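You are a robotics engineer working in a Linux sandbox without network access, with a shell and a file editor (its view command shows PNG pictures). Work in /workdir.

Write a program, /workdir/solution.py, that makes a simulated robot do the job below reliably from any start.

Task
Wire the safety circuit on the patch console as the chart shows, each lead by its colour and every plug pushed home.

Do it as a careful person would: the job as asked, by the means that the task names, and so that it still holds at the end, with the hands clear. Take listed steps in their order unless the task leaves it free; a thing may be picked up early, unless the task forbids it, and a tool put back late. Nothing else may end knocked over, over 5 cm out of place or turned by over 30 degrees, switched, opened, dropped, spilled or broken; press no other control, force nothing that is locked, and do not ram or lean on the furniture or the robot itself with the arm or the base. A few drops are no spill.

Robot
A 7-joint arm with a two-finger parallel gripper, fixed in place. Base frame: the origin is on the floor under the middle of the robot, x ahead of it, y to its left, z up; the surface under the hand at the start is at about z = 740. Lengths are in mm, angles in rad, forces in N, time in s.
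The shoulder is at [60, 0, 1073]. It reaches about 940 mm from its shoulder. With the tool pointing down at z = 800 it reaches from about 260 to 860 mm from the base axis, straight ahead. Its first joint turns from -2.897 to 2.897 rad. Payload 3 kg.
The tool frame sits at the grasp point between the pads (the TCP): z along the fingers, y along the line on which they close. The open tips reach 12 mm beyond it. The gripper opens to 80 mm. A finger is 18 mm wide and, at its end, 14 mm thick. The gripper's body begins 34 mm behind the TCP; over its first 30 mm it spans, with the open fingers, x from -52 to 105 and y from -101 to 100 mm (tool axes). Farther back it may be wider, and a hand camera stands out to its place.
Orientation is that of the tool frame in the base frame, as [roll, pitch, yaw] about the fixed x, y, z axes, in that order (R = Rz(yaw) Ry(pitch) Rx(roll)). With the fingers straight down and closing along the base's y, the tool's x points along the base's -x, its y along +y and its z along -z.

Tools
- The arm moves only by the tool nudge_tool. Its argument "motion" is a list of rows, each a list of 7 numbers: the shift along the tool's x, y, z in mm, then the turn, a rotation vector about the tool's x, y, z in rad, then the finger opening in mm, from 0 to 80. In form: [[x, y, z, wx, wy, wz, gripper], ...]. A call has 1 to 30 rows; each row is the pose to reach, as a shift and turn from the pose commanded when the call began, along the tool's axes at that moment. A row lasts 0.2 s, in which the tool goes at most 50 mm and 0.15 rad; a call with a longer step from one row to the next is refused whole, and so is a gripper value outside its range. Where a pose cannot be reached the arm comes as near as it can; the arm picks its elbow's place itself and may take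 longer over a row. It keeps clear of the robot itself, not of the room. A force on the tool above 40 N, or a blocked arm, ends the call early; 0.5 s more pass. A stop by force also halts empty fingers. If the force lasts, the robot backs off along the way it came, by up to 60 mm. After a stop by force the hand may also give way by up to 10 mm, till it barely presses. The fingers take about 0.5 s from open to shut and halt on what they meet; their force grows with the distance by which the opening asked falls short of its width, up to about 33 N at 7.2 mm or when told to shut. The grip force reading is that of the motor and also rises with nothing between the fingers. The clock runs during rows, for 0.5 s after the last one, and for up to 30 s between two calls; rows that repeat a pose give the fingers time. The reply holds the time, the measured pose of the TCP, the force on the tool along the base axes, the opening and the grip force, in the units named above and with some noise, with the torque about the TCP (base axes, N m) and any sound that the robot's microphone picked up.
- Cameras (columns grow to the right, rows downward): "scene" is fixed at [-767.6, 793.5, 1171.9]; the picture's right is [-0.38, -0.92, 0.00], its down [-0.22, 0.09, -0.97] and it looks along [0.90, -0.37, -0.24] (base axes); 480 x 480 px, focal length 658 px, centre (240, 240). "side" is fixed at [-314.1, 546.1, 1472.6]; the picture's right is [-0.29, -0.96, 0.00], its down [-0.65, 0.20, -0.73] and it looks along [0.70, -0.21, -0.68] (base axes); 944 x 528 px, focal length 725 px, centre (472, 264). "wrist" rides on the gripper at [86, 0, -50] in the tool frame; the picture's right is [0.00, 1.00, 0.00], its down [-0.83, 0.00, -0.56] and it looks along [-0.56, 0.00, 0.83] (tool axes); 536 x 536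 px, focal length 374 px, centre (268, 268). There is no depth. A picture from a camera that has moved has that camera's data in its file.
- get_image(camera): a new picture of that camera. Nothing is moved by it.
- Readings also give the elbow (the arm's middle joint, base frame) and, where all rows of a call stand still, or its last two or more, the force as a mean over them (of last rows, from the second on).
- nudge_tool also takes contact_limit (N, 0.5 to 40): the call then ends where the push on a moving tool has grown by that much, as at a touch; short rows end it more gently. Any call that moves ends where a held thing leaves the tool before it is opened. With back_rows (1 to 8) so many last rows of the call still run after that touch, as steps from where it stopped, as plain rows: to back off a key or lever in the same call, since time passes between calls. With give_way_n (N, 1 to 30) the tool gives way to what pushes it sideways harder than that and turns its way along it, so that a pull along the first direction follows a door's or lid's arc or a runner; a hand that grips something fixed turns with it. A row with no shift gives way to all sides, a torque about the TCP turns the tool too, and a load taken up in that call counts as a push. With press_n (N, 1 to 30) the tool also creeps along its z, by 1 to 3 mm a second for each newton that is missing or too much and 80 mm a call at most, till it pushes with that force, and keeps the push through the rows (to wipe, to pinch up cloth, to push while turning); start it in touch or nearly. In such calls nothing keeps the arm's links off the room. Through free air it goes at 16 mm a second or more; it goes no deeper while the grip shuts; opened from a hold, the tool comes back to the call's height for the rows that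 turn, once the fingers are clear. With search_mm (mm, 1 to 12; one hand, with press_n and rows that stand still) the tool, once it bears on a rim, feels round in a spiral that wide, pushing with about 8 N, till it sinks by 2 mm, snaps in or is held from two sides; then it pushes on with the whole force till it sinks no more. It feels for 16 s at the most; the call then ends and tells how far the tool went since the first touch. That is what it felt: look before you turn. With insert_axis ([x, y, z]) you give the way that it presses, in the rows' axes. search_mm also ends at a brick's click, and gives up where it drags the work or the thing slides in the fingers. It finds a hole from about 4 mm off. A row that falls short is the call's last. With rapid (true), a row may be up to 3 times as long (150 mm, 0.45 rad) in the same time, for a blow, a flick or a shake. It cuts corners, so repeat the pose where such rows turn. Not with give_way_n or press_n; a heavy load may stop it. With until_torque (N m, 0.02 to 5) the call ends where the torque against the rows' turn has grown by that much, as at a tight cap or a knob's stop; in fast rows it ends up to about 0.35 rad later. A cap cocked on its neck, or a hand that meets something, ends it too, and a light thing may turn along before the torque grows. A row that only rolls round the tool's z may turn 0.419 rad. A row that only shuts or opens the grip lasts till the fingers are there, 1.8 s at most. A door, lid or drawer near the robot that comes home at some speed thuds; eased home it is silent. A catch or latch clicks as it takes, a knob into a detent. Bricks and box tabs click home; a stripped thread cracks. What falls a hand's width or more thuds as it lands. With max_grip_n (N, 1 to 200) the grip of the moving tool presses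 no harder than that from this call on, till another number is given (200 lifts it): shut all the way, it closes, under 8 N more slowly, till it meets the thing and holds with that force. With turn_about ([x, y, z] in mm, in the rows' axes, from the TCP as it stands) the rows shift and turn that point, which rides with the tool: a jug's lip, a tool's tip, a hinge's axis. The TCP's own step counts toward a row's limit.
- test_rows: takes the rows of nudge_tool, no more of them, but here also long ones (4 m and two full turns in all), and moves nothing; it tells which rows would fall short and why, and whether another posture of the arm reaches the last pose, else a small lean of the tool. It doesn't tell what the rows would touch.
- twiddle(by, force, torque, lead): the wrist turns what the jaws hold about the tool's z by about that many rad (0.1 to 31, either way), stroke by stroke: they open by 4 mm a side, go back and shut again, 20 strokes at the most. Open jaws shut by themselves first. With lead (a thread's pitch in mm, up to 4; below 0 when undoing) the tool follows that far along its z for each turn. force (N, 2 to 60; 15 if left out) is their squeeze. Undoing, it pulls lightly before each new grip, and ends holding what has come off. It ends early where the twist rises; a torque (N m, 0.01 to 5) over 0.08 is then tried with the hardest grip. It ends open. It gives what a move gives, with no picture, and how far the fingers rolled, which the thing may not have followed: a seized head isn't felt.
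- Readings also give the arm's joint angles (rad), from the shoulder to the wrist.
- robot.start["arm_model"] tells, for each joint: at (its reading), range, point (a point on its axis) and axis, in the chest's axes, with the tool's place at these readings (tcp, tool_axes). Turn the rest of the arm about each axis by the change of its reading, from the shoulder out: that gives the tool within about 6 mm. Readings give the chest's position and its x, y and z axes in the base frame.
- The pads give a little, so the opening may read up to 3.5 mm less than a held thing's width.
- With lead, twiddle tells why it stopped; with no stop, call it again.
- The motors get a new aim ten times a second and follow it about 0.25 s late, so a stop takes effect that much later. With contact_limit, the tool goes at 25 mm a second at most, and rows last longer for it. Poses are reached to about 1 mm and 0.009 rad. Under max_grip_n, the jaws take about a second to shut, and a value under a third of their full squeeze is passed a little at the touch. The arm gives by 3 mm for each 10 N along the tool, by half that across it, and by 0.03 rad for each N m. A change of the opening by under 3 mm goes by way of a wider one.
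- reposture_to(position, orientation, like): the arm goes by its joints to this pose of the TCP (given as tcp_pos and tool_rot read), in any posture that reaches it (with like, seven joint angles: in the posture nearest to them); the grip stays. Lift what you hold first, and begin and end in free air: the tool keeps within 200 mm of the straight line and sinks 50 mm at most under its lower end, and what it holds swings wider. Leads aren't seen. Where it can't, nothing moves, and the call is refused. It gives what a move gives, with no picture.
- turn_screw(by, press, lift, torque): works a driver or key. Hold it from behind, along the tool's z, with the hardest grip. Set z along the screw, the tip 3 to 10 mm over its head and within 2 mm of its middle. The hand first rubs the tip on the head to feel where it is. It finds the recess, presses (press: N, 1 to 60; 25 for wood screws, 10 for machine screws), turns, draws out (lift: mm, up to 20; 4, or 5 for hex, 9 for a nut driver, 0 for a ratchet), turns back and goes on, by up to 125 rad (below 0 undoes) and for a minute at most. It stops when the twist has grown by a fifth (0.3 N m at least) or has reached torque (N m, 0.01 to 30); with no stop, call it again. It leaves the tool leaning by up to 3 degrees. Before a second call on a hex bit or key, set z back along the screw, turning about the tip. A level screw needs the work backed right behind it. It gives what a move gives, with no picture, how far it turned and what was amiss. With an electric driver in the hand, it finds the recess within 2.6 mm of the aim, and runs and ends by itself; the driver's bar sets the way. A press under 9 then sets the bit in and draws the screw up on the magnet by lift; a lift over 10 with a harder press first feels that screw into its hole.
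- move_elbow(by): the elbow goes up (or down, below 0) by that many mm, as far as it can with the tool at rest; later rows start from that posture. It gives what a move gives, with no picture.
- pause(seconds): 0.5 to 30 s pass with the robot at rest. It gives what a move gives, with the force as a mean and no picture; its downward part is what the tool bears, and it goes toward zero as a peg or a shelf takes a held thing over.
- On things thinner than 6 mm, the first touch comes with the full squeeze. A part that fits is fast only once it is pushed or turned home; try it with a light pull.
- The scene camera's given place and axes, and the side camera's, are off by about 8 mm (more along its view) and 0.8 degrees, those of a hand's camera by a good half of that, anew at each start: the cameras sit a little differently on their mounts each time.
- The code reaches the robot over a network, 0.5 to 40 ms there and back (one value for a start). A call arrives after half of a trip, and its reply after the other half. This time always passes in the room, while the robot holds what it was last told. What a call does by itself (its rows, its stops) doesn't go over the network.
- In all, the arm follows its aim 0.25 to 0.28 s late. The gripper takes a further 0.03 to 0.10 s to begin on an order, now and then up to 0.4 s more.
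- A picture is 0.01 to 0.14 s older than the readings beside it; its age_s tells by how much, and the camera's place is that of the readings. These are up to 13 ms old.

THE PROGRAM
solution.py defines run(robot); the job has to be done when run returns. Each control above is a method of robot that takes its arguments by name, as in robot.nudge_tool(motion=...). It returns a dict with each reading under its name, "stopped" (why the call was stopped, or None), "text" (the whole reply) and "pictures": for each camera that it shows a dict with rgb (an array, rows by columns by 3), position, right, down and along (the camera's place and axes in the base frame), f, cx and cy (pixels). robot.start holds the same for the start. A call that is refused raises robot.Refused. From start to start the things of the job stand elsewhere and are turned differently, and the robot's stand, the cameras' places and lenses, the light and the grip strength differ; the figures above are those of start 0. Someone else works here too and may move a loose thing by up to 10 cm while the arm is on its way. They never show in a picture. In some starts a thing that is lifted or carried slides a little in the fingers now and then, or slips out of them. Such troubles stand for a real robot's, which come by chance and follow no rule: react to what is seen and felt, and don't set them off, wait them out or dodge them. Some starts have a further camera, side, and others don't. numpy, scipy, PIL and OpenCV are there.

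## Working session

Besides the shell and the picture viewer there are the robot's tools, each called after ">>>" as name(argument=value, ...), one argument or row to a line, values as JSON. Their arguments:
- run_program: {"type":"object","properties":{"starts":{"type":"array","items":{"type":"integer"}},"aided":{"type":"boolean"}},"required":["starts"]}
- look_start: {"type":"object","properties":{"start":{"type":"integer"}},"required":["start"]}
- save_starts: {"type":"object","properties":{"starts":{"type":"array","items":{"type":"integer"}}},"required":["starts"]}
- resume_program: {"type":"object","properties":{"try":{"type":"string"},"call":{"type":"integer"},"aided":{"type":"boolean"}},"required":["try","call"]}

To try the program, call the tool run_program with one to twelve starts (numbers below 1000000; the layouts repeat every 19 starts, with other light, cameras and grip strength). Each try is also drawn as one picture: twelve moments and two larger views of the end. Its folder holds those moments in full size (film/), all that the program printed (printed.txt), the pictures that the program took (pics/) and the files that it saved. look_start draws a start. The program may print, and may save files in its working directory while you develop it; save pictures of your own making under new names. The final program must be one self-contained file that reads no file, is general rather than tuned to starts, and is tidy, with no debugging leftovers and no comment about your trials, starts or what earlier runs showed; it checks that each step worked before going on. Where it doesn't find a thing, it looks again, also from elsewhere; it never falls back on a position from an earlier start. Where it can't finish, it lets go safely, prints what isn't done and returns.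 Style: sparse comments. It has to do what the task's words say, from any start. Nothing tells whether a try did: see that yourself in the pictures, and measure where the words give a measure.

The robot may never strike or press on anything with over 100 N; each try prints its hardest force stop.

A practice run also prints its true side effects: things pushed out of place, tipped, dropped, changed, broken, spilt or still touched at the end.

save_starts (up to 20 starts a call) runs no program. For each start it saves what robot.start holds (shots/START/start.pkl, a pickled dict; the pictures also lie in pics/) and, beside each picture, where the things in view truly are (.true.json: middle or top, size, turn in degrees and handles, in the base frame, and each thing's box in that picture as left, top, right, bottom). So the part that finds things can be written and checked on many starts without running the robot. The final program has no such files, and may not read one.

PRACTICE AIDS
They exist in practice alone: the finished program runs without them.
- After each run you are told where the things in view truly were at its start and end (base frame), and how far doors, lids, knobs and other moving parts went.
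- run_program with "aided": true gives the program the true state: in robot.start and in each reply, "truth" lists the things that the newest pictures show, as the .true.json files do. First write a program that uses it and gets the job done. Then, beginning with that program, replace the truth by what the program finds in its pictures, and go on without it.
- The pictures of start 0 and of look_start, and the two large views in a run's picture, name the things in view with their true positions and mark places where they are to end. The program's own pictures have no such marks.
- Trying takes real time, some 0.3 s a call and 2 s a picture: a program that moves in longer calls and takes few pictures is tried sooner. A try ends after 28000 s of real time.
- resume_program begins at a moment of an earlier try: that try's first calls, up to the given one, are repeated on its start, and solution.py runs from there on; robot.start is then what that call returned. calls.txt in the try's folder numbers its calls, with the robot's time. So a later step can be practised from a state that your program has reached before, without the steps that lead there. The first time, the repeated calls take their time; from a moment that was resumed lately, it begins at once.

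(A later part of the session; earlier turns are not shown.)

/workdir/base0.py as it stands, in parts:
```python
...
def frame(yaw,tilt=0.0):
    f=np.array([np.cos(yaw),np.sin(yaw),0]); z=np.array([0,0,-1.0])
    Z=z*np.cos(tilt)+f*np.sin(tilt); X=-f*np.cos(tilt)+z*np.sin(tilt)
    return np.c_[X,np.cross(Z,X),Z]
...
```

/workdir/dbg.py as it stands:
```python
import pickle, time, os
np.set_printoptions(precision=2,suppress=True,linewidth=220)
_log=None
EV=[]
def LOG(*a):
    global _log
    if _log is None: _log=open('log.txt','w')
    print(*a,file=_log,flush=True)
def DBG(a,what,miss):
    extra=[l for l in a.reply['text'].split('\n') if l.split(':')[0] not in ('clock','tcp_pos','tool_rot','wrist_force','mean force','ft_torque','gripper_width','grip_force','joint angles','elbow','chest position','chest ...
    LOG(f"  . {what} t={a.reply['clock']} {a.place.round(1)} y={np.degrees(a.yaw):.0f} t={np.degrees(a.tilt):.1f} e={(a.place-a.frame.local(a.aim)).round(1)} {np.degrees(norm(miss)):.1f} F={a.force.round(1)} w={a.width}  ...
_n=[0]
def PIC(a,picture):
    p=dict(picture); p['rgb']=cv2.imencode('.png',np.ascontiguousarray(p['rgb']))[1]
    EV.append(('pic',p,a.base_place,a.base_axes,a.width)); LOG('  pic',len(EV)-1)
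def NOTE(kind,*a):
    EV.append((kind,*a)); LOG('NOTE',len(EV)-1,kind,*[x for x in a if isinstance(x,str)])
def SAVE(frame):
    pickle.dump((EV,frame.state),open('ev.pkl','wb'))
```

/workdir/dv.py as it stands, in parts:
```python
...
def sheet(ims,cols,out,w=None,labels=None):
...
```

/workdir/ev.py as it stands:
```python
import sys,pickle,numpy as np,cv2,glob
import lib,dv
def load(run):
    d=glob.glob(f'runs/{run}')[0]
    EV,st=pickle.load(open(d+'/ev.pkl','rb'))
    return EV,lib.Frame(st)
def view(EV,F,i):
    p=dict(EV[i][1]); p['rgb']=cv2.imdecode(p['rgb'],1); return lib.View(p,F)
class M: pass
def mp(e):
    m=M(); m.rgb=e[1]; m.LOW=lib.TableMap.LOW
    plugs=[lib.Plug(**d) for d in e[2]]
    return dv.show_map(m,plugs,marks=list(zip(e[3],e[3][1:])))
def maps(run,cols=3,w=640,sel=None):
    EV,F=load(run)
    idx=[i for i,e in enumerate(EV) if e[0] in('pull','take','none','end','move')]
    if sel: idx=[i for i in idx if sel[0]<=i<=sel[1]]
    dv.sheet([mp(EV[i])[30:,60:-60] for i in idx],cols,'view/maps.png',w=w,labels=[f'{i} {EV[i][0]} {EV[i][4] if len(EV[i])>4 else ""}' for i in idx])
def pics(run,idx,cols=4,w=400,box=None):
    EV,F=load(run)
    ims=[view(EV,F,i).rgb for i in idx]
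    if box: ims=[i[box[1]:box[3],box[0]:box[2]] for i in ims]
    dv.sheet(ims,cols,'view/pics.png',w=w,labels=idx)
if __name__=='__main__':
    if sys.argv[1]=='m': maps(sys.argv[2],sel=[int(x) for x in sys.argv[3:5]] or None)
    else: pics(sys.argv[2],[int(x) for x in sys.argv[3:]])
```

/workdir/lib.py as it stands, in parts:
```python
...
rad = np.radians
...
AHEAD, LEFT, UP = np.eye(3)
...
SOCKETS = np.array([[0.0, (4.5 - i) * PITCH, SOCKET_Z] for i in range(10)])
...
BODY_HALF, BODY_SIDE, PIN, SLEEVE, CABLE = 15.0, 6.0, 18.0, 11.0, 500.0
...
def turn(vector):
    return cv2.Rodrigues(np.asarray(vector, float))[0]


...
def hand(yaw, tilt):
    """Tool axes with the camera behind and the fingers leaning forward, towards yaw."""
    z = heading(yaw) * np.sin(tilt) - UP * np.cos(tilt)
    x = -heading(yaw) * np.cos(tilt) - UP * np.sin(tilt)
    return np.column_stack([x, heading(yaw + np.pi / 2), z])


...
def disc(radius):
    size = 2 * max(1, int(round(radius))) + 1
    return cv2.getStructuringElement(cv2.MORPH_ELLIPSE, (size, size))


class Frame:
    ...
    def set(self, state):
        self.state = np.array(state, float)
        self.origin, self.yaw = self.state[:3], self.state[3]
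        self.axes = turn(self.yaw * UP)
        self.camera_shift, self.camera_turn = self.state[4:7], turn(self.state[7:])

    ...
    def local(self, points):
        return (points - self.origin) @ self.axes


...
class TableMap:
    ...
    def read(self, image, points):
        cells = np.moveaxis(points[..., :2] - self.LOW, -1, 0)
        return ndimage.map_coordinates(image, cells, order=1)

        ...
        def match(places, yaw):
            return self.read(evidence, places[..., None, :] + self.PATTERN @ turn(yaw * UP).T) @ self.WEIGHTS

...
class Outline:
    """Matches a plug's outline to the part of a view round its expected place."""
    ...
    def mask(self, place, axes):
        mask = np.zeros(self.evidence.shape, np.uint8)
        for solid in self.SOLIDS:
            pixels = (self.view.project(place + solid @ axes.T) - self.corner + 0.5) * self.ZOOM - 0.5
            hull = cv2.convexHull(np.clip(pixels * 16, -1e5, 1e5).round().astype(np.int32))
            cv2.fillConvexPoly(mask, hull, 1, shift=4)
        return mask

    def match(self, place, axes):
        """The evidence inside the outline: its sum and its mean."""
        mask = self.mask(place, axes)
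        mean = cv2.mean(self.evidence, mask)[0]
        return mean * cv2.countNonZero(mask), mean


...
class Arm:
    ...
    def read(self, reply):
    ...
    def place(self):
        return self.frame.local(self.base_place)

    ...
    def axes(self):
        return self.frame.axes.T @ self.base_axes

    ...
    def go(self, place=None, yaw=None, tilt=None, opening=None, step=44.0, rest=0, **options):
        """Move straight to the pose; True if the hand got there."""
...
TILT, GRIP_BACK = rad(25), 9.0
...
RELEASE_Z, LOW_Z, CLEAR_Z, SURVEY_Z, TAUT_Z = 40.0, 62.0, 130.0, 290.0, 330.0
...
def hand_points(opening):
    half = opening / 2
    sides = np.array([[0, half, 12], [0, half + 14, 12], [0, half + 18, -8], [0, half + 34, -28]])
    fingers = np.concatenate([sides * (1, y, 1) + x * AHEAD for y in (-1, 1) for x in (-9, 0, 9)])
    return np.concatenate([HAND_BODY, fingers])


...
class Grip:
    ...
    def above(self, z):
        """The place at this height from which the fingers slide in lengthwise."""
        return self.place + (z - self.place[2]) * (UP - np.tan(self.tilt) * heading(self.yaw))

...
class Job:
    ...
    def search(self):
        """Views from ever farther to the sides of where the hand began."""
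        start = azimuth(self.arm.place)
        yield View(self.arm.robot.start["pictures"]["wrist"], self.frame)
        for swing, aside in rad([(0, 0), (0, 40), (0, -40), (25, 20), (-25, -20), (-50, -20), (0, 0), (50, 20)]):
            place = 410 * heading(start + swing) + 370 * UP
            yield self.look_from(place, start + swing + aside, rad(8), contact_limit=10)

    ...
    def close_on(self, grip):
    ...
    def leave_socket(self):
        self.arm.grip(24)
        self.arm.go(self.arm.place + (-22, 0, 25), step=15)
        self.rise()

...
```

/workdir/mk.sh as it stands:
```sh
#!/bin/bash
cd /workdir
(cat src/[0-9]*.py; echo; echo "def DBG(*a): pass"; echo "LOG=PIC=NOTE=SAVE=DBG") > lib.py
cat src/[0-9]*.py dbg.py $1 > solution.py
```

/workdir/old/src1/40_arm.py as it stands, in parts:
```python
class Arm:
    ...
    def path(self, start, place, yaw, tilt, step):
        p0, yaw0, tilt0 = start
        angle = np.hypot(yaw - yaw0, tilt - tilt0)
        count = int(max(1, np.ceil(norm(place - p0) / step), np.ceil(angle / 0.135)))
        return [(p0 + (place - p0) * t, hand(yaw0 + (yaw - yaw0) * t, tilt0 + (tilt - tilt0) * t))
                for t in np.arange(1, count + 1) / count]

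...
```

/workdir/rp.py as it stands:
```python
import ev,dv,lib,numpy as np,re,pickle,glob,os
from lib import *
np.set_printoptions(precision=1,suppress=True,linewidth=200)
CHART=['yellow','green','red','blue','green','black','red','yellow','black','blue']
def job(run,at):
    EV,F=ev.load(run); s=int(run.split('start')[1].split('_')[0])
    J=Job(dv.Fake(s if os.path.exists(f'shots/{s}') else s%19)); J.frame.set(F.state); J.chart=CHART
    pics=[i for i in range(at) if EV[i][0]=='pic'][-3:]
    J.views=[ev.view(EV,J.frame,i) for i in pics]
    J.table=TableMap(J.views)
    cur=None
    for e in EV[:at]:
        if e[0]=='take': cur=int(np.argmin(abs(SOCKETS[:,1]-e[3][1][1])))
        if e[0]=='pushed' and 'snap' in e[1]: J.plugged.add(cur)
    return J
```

View /workdir/view/pics.png

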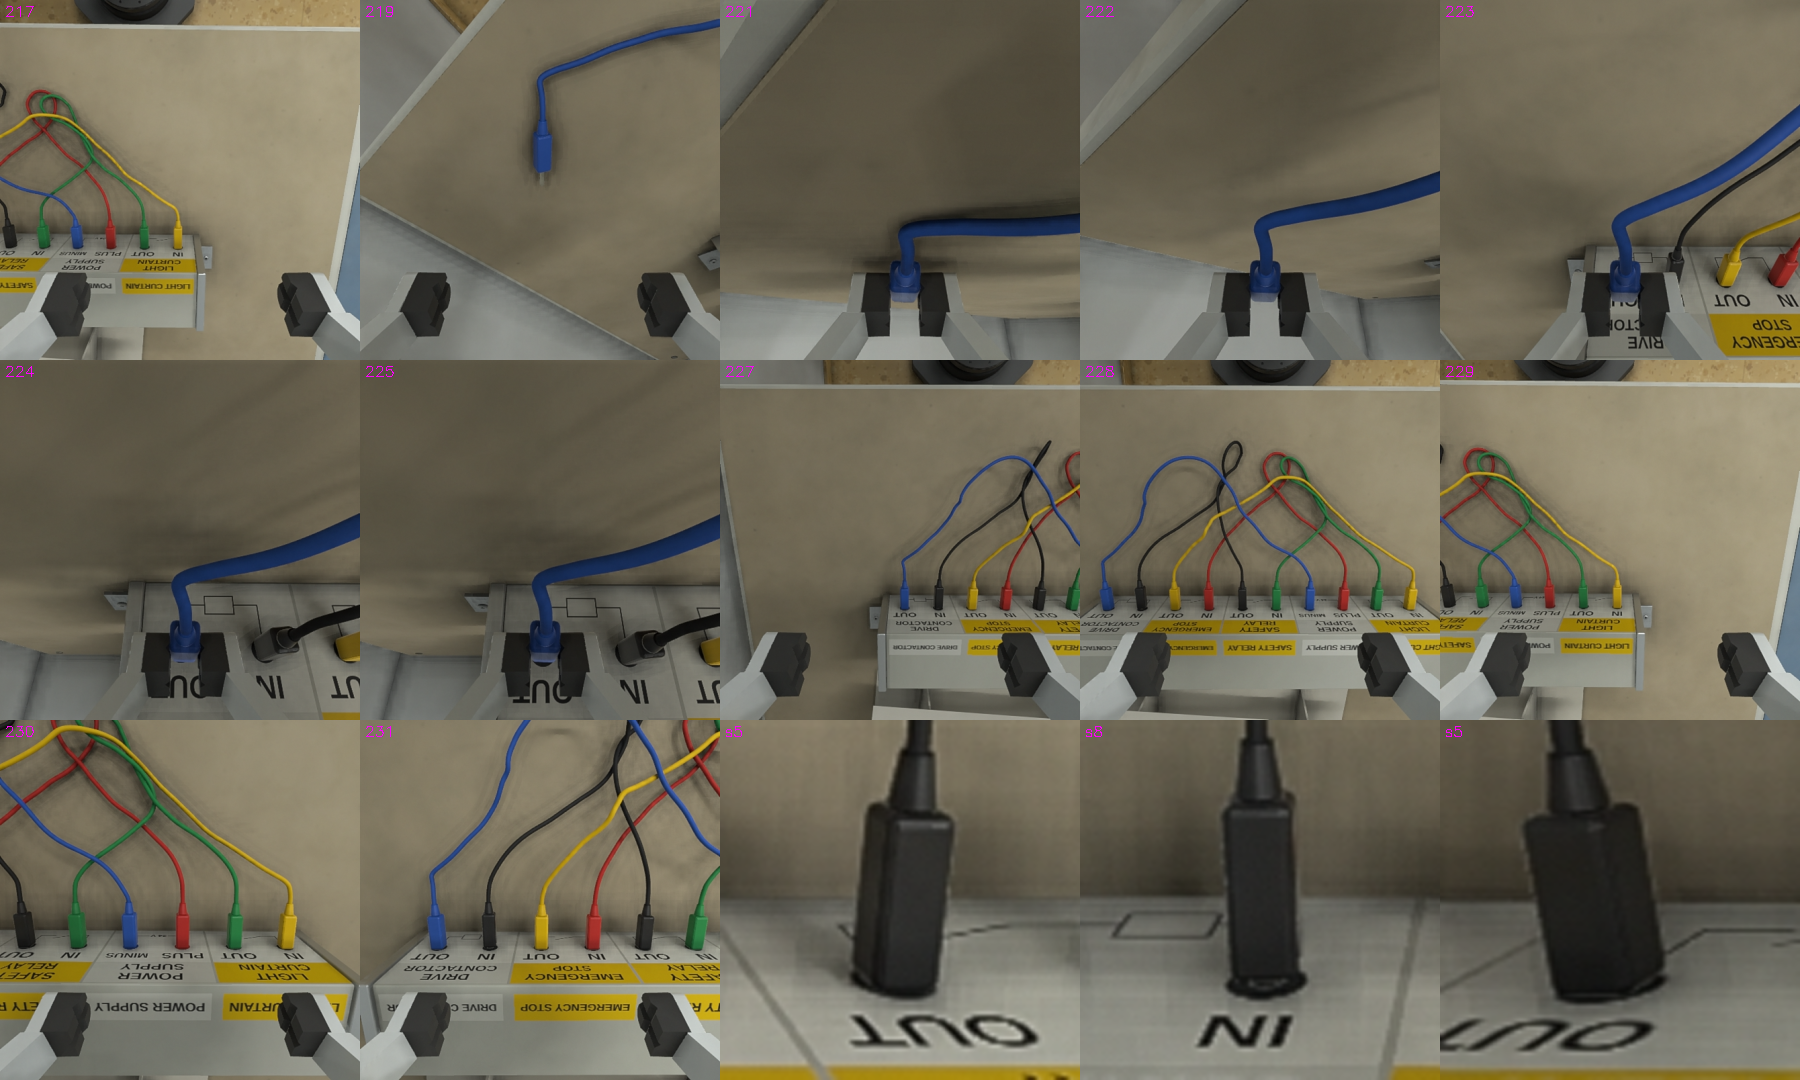

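```bash
cd /workdir && cat > v31.py <<'EOF'
from rp import *
import glob,pickle,os
data=[]
for d in sorted(glob.glob('runs/01[2-9]_*')+glob.glob('runs/02*')):
    if not os.path.exists(d+'/ev.pkl'): continue
    EV,F=ev.load(d[5:])
    if not any(e[0]=='end' for e in EV): continue
    pics=[i for i,e in enumerate(EV) if e[0]=='pic']
    close=[i for i in pics if abs(F.local(EV[i][2])[0]+30)<8 and abs(F.local(EV[i][2])[2]-180)<8]
    for i in close:
        if i>=pics[-2] or '204' in d:
            half=range(5) if F.local(EV[i][2])[1]>0 else range(5,10)
            data.append((d[5:],i,ev.view(EV,F,i),list(half)))
pickle.dump(data,open('close.pkl','wb')); print(len(data))
EOF
python v31.py; cat > v32.py <<'EOF'
from rp import *
import pickle,sys
data=pickle.load(open('close.pkl','rb'))
def gap(view,index,rolls,cut):
    home=SOCKETS[index]-BODY_HALF*AHEAD
    o=Outline(view,CHART[index],home)
    if cut is not None: o.evidence*=1-cv2.dilate(o.mask(home+cut*AHEAD,np.diag([1,3,1.])*np.array([-1,1,1])),disc(1))
    return max((*o.match(home-g*AHEAD,turn(r*AHEAD)),g,r) for g in np.arange(-3,7,0.25) for r in rolls)
for name,rolls,cut in [('roll',rad([0,22,45,67]),None),('cut',[0],16),('rollcut',rad([0,22,45,67]),16)]:
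    R=[]
    for d,i,v,half in data:
        for k in half: R.append((d,i,k,*gap(v,k,rolls,cut)[1:]))
    g=np.array([r[4] for r in R]); ks=np.array([r[2] for r in R])
    print(name,'median by socket',[float(np.median(g[ks==k])) for k in range(10)])
    print('   top',[(r[0],r[1],r[2],float(r[4])) for r in sorted(R,key=lambda r:-r[4])[:8]],'min',g.min(),'min score',min(r[3] for r in R))
    print('   85:',[float(r[4]) for r in R if r[0]=='021_start85'])
EOF
time python v32.py
```

```text
94
roll median by socket [0.75, 0.25, 0.25, 0.25, 0.75, -0.25, 0.75, 0.5, -0.25, 0.75]
   top [('021_start204', 194, 7, 3.75), ('013_start22', 413, 4, 2.25), ('012_start9', 244, 9, 1.75), ('013_start22', 414, 9, 1.75), ('019_start38', 205, 0, 1.75), ('019_start38', 205, 4, 1.75), ('013_start36', 176, 6, 1.5), ('021_start206', 184, 0, 1.5)] min -1.0 min score 0.6225120491388957
   85: [0.5, 0.25, 0.25, 0.25, 0.5, 0.0, 1.25, 1.0, 0.0, 1.25]
cut median by socket [1.25, 0.75, 1.25, 1.25, 1.0, 0.5, 1.5, 2.0, 0.5, 1.5]
   top [('021_start204', 194, 7, 4.5), ('017_start50', 244, 7, 3.0), ('012_start9', 244, 7, 2.75), ('013_start22', 413, 2, 2.5), ('013_start22', 413, 4, 2.5), ('013_start22', 414, 9, 2.5), ('019_start23', 187, 7, 2.5), ('021_start85', 231, 7, 2.5)] min -1.5 min score 0.29083280021649577
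   85: [1.5, 0.5, 0.75, 1.5, 0.75, 1.25, 1.75, 2.5, 2.25, 1.75]
rollcut median by socket [1.5, 0.5, 1.25, 1.25, 1.25, 0.25, 1.5, 2.0, 0.25, 1.5]
   top [('021_start204', 194, 7, 4.5), ('017_start50', 244, 7, 3.0), ('012_start16', 194, 0, 2.75), ('012_start9', 244, 7, 2.75), ('013_start22', 414, 9, 2.75), ('018_start19', 75, 9, 2.75), ('012_start9', 244, 9, 2.5), ('013_start22', 413, 0, 2.5)] min -1.25 min score 0.3005504871671905
   85: [2.0, 0.5, 0.75, 1.5, 0.75, 0.75, 1.75, 2.5, 2.25, 1.75]
real	1m23.006s
user	1m14.049s
sys	0m8.743s
```

```bash
cd /workdir && grep -a -A24 'NOTE 122 ' runs/021_start85/log.txt | cut -c1-112 | grep -av 'pic ' | tail -n 14;  grep -a 'NOTE 106 \|NOTE 98 ' -B0 runs/021_start85/log.txt; python - <<'EOF'
import ev
EV,F=ev.load('021_start85'); print(EV[98][3],EV[131][3])
EOF
tail -n 2 runs/021_start209/calls.txt; python - <<'EOF'
import ev,pickle,numpy as np,subprocess
EV,F=ev.load('021_start209')
model={k:np.array(v).tolist() for k,v in pickle.load(open('shots/209/start.pkl','rb'))['arm_model'].items()}
open('res.py','w').write(f'''
def run(robot):
    robot.start["arm_model"]={model}
    job=Job(robot); job.frame.set({F.state.tolist()}); job.chart=['yellow','green','red','blue','green','black','red','yellow','black','blue']; job.plugged=set(range(10)); job.offsets=[0.0]
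    arm=job.arm
    for index in (8,):
        grip = Grip(SOCKETS[index] + (-BODY_HALF - GRIP_BACK, 0, 11), 0, TILT, 24)
        arm.go(grip.above(CLEAR_Z + 20), 0, TILT, opening=grip.opening)
        job.close_on(grip)
        x0=arm.place[0]; print(index,arm.width,arm.place,arm.force)
        for way in (-1,1):
            for k in range(16):
                arm.heard=""
                arm.read(robot.nudge_tool(motion=[[*(arm.axes.T@(way*0.6*AHEAD)).tolist(),0,0,0,0]]*4))
                print(round(arm.place[0]-x0,1),round(arm.force[0],1),arm.heard,end=" | ")
            print()
        job.leave_socket()
    SAVE(job.frame)
''')
subprocess.run(['./mk.sh','res.py'])
EOF
```

```text
  . go t=657.9 [-172.6 -168.3   29. ] y=-24 t=7.8 e=[ 0.3  0.  -0.4] 0.1 F=[-0.2  1.1  0.4] w=16.3 q=[ 0.46  0.4
  . go t=658.8 [-172.6 -168.3   29.1] y=-24 t=7.9 e=[ 0.3  0.  -0.3] 0.1 F=[-1.1  0.6 -0.2] w=16.3 q=[ 0.46  0.4
  . go t=660.1 [-172.  -168.3   18.8] y=-24 t=7.9 e=[-0.6  0.8  1.4] 0.2 F=[1.6 0.1 1.7] w=16.4 q=[ 0.46  0.5  -
  . go t=661.8 [-171.1 -169.2   16.2] y=-24 t=7.9 e=[-0.1  0.   1.8] 0.2 F=[1.2 0.6 1.7] w=16.4 q=[ 0.46  0.51 -
  . go t=663.1 [-170.5 -169.2   16.2] y=-24 t=8.1 e=[ 0.6 -0.   0. ] 0.3 F=[3.4 0.3 1.5] w=4.3 q=[ 0.46  0.51 -0
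  . go t=665.5 [-176.7 -165.5   61.6] y=-24 t=8.1 e=[ 0.4  1.  -0.4] 0.2 F=[6.7 0.1 0.5] w=2.1 q=[ 0.46  0.36 -0
  . go t=668.3 [-169.3 -168.1  105.5] y=-24 t=3.0 e=[  1.7   1.1 -24.5] 3.0 F=[ 8.8 -0.2 -2.9] w=2.1 q=[ 0.46  0
  . go t=670.6 [-179.3 -166.5   63.9] y=-24 t=7.9 e=[-2.1  0.   1.9] 0.5 F=[8.  0.5 0.1] w=2.1 q=[ 0.47  0.35 -0
  . go t=673.1 [-181.8 -166.3   63.5] y=-24 t=7.6 e=[-2.5  0.1 -0.4] 0.5 F=[-0.5 -0.  -0.3] w=16.1 q=[ 0.46  0.3
NOTE 127 trouble the lead is caught
  . go t=681.1 [-182.4 -167.1  250.1] y=-24 t=-0.2 e=[-0.6 -0.8  0.1] 0.4 F=[-0.4  0.4  0.4] w=16.1 q=[ 0.44 -0.
  . go t=682.9 [-113.5 -221.   289.9] y=-0 t=-20.1 e=[-1.5 -1.  -0.1] 0.5 F=[ 0.6 -1.   0.1] w=80.1 q=[ 0.43  0.
  . go t=685.0 [-114.1    0.1  290.7] y=0 t=-19.9 e=[-2.1  0.1  0.7] 0.2 F=[-0.8  0.8  0.8] w=80.1 q=[ 0.63  0.1
  . go t=687.0 [-111.8  218.4  289. ] y=0 t=-19.9 e=[ 0.2 -1.6 -1. ] 0.4 F=[-0.  -0.8  0.2] w=80.1 q=[0.84 0.31 
NOTE 98 take black
--
NOTE 106 pushed [-23.62   0.49   9.41] heard: snap
[array([ -86.70617908, -295.20221332,   17.        ]), array([   0., -168.,   42.])] [array([ -67.05101721, -225.32630581,   17.        ]), array([  0., -24.,  42.])]
489 1026.9 s nudge_tool
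490 1026.9 s get_image
```

>>> resume_program(
  try="021_start209",
  call=490,
)

```text
start 209: the program ran to its end; ended at 1090 s after 42 calls; force stops 0; side effects: none; picture: runs/022_start209/film.png
truly, at the start (base frame, mm): red lead middle [548.0, 226.0, 743.0]; red plug middle [423.0, 293.0, 746.0], turned 150.0 degrees; red plug middle [444.0, 330.0, 746.0], turned 150.0 degrees; yellow lead middle [81.0, 339.0, 742.0]; yellow plug middle [198.0, 251.0, 746.0], turned -134.0 degrees; yellow plug middle [219.0, 288.0, 746.0], turned -145.0 degrees; green lead middle [456.0, 168.0, 743.0]; green plug middle [310.0, 170.0, 746.0], turned 166.0 degrees; green plug middle [316.0, 211.0, 746.0], turned 160.0 degrees; black lead middle [232.0, 490.0, 743.0]; black plug middle [338.0, 390.0, 746.0], turned 139.0 degrees; black plug middle [363.0, 424.0, 746.0], turned 132.0 degrees; blue lead middle [145.0, 469.0, 743.0]; blue plug middle [234.0, 353.0, 746.0], turned 123.0 degrees; blue plug middle [263.0, 384.0, 746.0], turned 125.0 degrees
truly, at the end (base frame, mm): red lead middle [287.0, 332.0, 753.0]; red plug middle [314.0, 491.0, 782.0], turned 124.0 degrees; red plug middle [450.0, 355.0, 782.0], turned -32.0 degrees; yellow lead middle [299.0, 369.0, 770.0]; yellow plug middle [484.0, 321.0, 782.0], turned 158.0 degrees; yellow plug middle [246.0, 559.0, 782.0], turned -9.0 degrees; green lead middle [239.0, 371.0, 759.0]; green plug middle [280.0, 525.0, 782.0], turned -36.0 degrees; green plug middle [382.0, 423.0, 782.0], turned -16.0 degrees; black lead middle [382.0, 241.0, 758.0]; black plug middle [416.0, 389.0, 782.0], turned -46.0 degrees; black plug middle [516.0, 285.0, 782.0], turned -57.0 degrees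; blue lead middle [376.0, 278.0, 768.0]; blue plug middle [552.0, 254.0, 782.0], turned 125.0 degrees; blue plug middle [348.0, 457.0, 782.0], turned 70.0 degrees; wiring chart middle [575.0, 618.0, 908.0], turned -50.0 degrees
8 11.3 [ -25.16 -168.05   53.57] [-0.43  1.14  0.53]
0.0 -0.6  | 0.0 -1.0  | 0.0 1.9  | 0.0 3.6  | -0.1 6.1  | 0.0 6.0  | 0.0 5.7  | -0.5 7.3  | -1.7 7.4  | -2.5 7.4  | -2.5 7.9  | -2.6 7.9  | -2.6 8.1  | -6.2 3.1  | -7.3 2.4  | -7.4 2.5  | 
-7.4 2.2  | -7.4 0.3  | -7.3 -1.5  | -6.9 -2.8  | -6.9 -2.3  | -6.4 -3.0  | -5.9 -4.4  | -5.9 -4.7  | -5.3 -5.9  | -5.0 -6.8  | -5.0 -7.0  | -4.9 -6.8  | -4.9 -7.3  | -4.1 -9.4  | -4.0 -9.6  | -2.8 -8.0  |
```

```bash
cd /workdir && n=$(grep -an 'trouble the way is blocked' runs/021_start204/log.txt | cut -d: -f1); sed -n "$((n-32)),$((n+6))p" runs/021_start204/log.txt | sed 's/ q=\[[^]]*\]//; s/ e=\[[^]]*\]//' | grep -av '^order\|^laying' | cut -c1-190
```

```text
  . go t=639.6 [-152.1  297.8  129.6] y=113 t=5.2 0.3 F=[ 0.2 -0.4 -0.3] w=80.0 
  pic 116
NOTE 117 spotted [1.21 0.87 2.  ] 0.65
  . go t=640.8 [-124.9  301.7   61.7] y=114 t=8.1 0.3 F=[-0.4  0.   0. ] w=16.0 
  . go t=642.1 [-126.5  305.9   29. ] y=114 t=8.0 0.2 F=[0.5 0.4 0. ] w=16.0 
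  . go t=643.0 [-127.7  306.    29.9] y=114 t=8.0 0.3 F=[ 0.5 -0.1  0.8] w=16.0 
  . go t=644.6 [-127.5  307.    17.5] y=113 t=8.0 0.1 F=[-0.5 -0.1 -0.5] w=16.0 
  . go t=646.1 [-128.7  307.6   15.4] y=114 t=8.0 0.2 F=[ 0.   0.6 -0.3] w=16.0 
  . go t=647.4 [-129.3  307.9   15.2] y=114 t=8.0 0.2 F=[-0.1 -0.2  0.2] w=2.5 
  . go t=649.9 [-125.8  300.8   60.6] y=113 t=8.1 0.2 F=[-0.4  0.1 -0.2] w=2.5 
  pic 118
  . go t=653.2 [-129.3  308.6  128.7] y=113 t=-0.2 0.2 F=[-0.6  0.1  0.4] w=2.0 
  . go t=663.1 [-128.5  307.9  364.2] y=113 t=-0.2 0.2 F=[0.6 0.3 0. ] w=1.8 
  . go t=677.1 [-136.   -28.5  362.8] y=64 t=0.2 0.3 F=[-0.1  0.3  0.1] w=1.7 
  . go t=691.1 [-148.2 -365.9  364.9] y=15 t=-0.1 0.1 F=[-0.2  0.2  0.1] w=0.5 
  pic 119
NOTE 120 trouble the cable has slipped out
  . go t=692.3 [-148.1 -365.8  365.1] y=15 t=-0.1 0.0 F=[-0.2 -0.1  0. ] w=12.6 
  . go t=693.0 [-148.1 -365.8  365.1] y=15 t=-0.1 0.0 F=[ 0.2  0.4 -0. ] w=12.6 
  . go t=694.6 [-112.3 -219.2  287.8] y=0 t=-19.9 0.4 F=[-0.6 -0.4  0.5] w=80.1 
  pic 121
  . go t=696.5 [-110.7   -0.7  290.5] y=-0 t=-20.0 0.4 F=[-0.4  0.1 -0.6] w=80.1 
  pic 122
  . go t=698.7 [-112.   219.4  292.1] y=0 t=-20.0 0.1 F=[-0.5 -0.1  0.2] w=80.1 
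  pic 123
ready blue []
pinch Pinch(grip=Grip(place=array([-111.16, -454.09,   15.98]), yaw=np.float64(-1.3479041257989302), tilt=np.float64(0.4363323129985824), opening=np.float64(20.498844161358463), cost=np.floa
NOTE 124 move blue
  . go t=704.0 [-136.3 -454.   132.3] y=-77 t=4.5 0.8 F=[-0.3  4.9 -0.1] w=80.1 ['stopped in row 17: the force on the tool passed its limit at 40 N (the readings are from after the stop); th
  pic 125
NOTE 126 trouble the way is blocked
  . go t=705.1 [-136.8 -453.8  135.9] y=-77 t=4.5 4.5 F=[ 0.4 -0.6 -0.4] w=80.1 ["stopped in row 1: the force on the tool changed by as much as was asked; the commanded pose now lies on the 
NOTE 127 hooked
  pic 128
  . go t=706.0 [-136.1 -453.8  135.8] y=-77 t=4.4 0.3 F=[-0.8  1.4  0.5] w=80.1 ["stopped in row 1: the force on the tool changed by as much as was asked; the commanded pose now lies on the 
  . go t=706.8 [-136.1 -453.8  135.9] y=-77 t=4.3 0.3 F=[-0.6  2.4  0.2] w=80.1 
  . go t=709.8 [-136.2 -452.   187.3] y=-77 t=2.2 2.2 F=[ 0.3  1.7 -0.4] w=80.1 ["stopped in row 2: the force on the tool changed by as much as was asked; the commanded pose now lies on the 
```

```bash
cd /workdir && python - <<'EOF'
import ev,dv,cv2,glob
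EV,F=ev.load('021_start204')
ims=[ev.view(EV,F,i).rgb for i in (119,121,125,128)]
ims+=[cv2.imread(f'shots/204/pics/000_{c}.png')[:,:,::-1] for c in ('scene','side') if glob.glob(f'shots/204/pics/000_{c}.png')]
ims.append(ev.mp(EV[124]))
dv.sheet(ims,4,'view/pics.png',w=480)
EOF
grep -a -A14 'NOTE 127 ' runs/021_start204/log.txt | sed 's/ q=\[[^]]*\]//; s/ e=\[[^]]*\]//' | cut -c1-130 | tail -n 9; grep -ah '^pinch\|^grip' runs/01[2-9]*/log.txt runs/02*/log.txt | grep -ao 'place=array(\[[^]]*\]), yaw=np.float64([^)]*)' | tr -d '[](),' | sed 's/place=array//; s/yaw=np.float64//' | awk '$2>380||$2<-380{printf "(%d %d y%d) ",$1,$2,$4*57.3}'
```

```text
  pic 130
  . go t=711.6 [-130.7 -423.5  180. ] y=-77 t=2.1 0.2 F=[-0.3  0.3  0. ] w=80.1 
  . go t=713.3 [-131.9 -423.8  179.5] y=-45 t=2.4 14.8 F=[ 0.4 -0.8 -0.3] w=80.1 ["stopped in row 6: the force on the tool changed
  . go t=714.6 [-132.1 -423.6  190.6] y=-46 t=1.9 1.9 F=[-1.   1.8  0.6] w=80.1 ["stopped in row 1: the force on the tool changed 
NOTE 131 hooked
  pic 132
  . go t=716.4 [-146.6 -399.6  198.2] y=-45 t=1.9 0.6 F=[0.1 0.8 0. ] w=80.1 
  . go t=718.1 [-145.8 -398.5  198.2] y=-91 t=1.9 0.1 F=[0.4 0.1 0.2] w=80.1 
  . go t=720.7 [-144.4 -398.3  249.8] y=-91 t=0.1 0.4 F=[-0.1 -0.2  0. ] w=80.1 
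(-99 -381 y-48) (-147 -399 y-75) (-176 -387 y-62) (-258 398 y45) (-92 389 y112) (-27 -417 y-120) (-104 -412 y-122) (-129 -389 y-67) (-147 -399 y-75) (-259 -407 y42) (-248 -396 y50) (-257 399 y42) (-28 -418 y-123) (-104 -411 y-122) (-284 -431 y-94) (-253 -440 y-87) (-103 -410 y-115) (-111 -454 y-77) (-116 -439 y-78) 
```

View /workdir/view/pics.png

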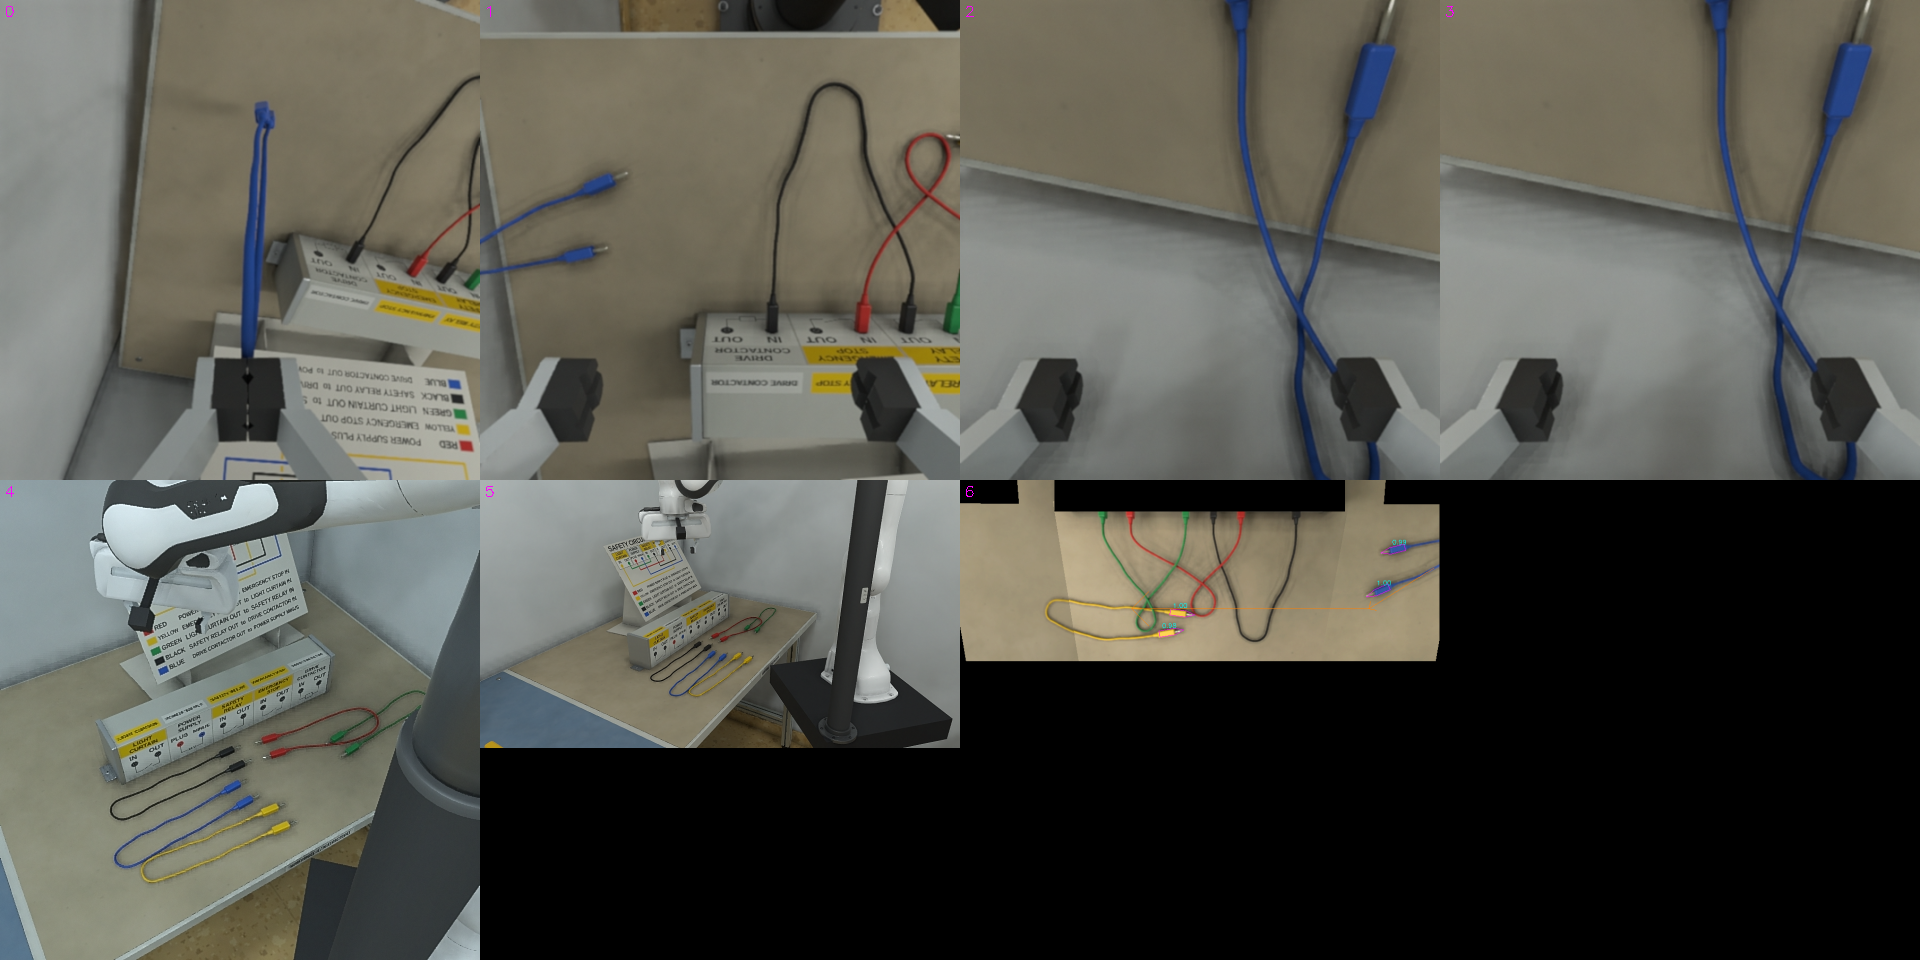

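```bash
cd /workdir && ./mk.sh && python - <<'EOF'
from lib import *
import glob,re
print('hand reach at stop',(np.array([-136.3,-454,132])+hand_points(80)@hand(rad(-77),rad(4.5)).T)[:,1].min())
n=s=0;xs=[]
for f in glob.glob('runs/01[79]*/log.txt')+glob.glob('runs/021*/log.txt'):
    L=open(f,errors='ignore').read().split('\n')
    for i,l in enumerate(L):
        if 'pushed' in l and 'snap' in l:
            n+=1; s+='stopped' in L[i-1]
            if 'stopped' not in L[i-1]: xs.append(l[:50])
print(n,s,xs[:8])
# how far out to the right has the hand been without touching?
pat=re.compile(r'\. (\w+) t=(\S+) \[\s*(\S+)\s+(\S+)\s+(\S+)\s*\] y=(\S+) t=(\S+) ')
R=[]
for f in glob.glob('runs/01[2-9]*/log.txt')+glob.glob('runs/021*/log.txt'):
    L=open(f,errors='ignore').read().split('\n'); seen=False
    for l in L:
        seen|=l.startswith('NOTE')
        m=pat.search(l)
        if m and seen and float(m[4])<-350:
            p=np.array([m[3],m[4],m[5]],float); R.append(((p+hand_points(80)@hand(rad(float(m[6])),rad(float(m[7]))).T)[:,1].min().round(),f[5:17],'stop' if 'stopped' in l else ''))
print([(int(a),b,c) for a,b,c in sorted(R)[:25]])
EOF
grep -a -B3 'cable has slipped' runs/01[2-9]*/log.txt runs/021*/log.txt | grep -a ' go ' | sed 's/ q=\[[^]]*\]//; s/ e=\[[^]]*\]//' | cut -c1-130
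```

```text
hand reach at stop -507.5939725281163
332 325 ['NOTE 116 pushed [-22.25  -0.06  14.2 ] heard: snap', 'NOTE 180 pushed [-23.12  -1.41  10.83] heard: snap', 'NOTE 192 pushed [-22.88  -0.68  11.65] heard: snap', 'NOTE 133 pushed [-21.94  -0.25  12.3 ] heard: snap', 'NOTE 174 pushed [-23.87   0.19  11.38] heard: snap', 'NOTE 153 pushed [-22.88   0.33  10.29] heard: snap', 'NOTE 165 pushed [-21.36   0.12  11.89] heard: snap']
[(-510, '021_start204', 'stop'), (-509, '021_start204', 'stop'), (-508, '019_start35/', ''), (-508, '021_start204', ''), (-508, '021_start204', 'stop'), (-507, '021_start204', 'stop'), (-507, '021_start204', 'stop'), (-507, '021_start204', 'stop'), (-505, '019_start44/', ''), (-498, '013_start25/', ''), (-498, '021_start204', ''), (-495, '013_start33/', ''), (-495, '019_start71/', ''), (-494, '019_start44/', ''), (-494, '021_start201', ''), (-494, '021_start201', ''), (-493, '021_start201', ''), (-493, '021_start204', ''), (-492, '019_start44/', ''), (-492, '021_start204', ''), (-490, '019_start44/', ''), (-490, '019_start44/', ''), (-490, '021_start201', ''), (-489, '019_start44/', ''), (-489, '021_start201', '')]
runs/013_start33/log.txt-  . go t=332.1 [-175.6  -52.5  330.3] y=-0 t=0.1 0.3 F=[ 1.3 -0.2  0.3] w=1.6 
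runs/013_start33/log.txt-  . go t=349.9 [-175.3 -373.7   41.9] y=-0 t=0.0 0.3 F=[-0.6  0.1 -0.2] w=0.7 
runs/019_start38/log.txt-  . go t=474.3 [-147.3 -367.   306.8] y=15 t=-0.1 0.2 F=[ 0.4 -0.6  0. ] w=1.7 
runs/019_start38/log.txt-  . go t=490.8 [-220.8  -76.3   40.6] y=15 t=-0.1 0.2 F=[ 0.4 -0.2  0. ] w=0.3 
runs/021_start201/log.txt-  . go t=1079.2 [-245.1 -264.8  130.1] y=86 t=0.1 0.2 F=[-0.2  1.2  0. ] w=1.3 
runs/021_start201/log.txt-  . go t=1091.9 [-281.7 -245.2  431.5] y=86 t=0.1 0.2 F=[ 0.2  0.8 -0.6] w=0.9 
runs/021_start204/log.txt-  . go t=677.1 [-136.   -28.5  362.8] y=64 t=0.2 0.3 F=[-0.1  0.3  0.1] w=1.7 
runs/021_start204/log.txt-  . go t=691.1 [-148.2 -365.9  364.9] y=15 t=-0.1 0.1 F=[-0.2  0.2  0.1] w=0.5 
```

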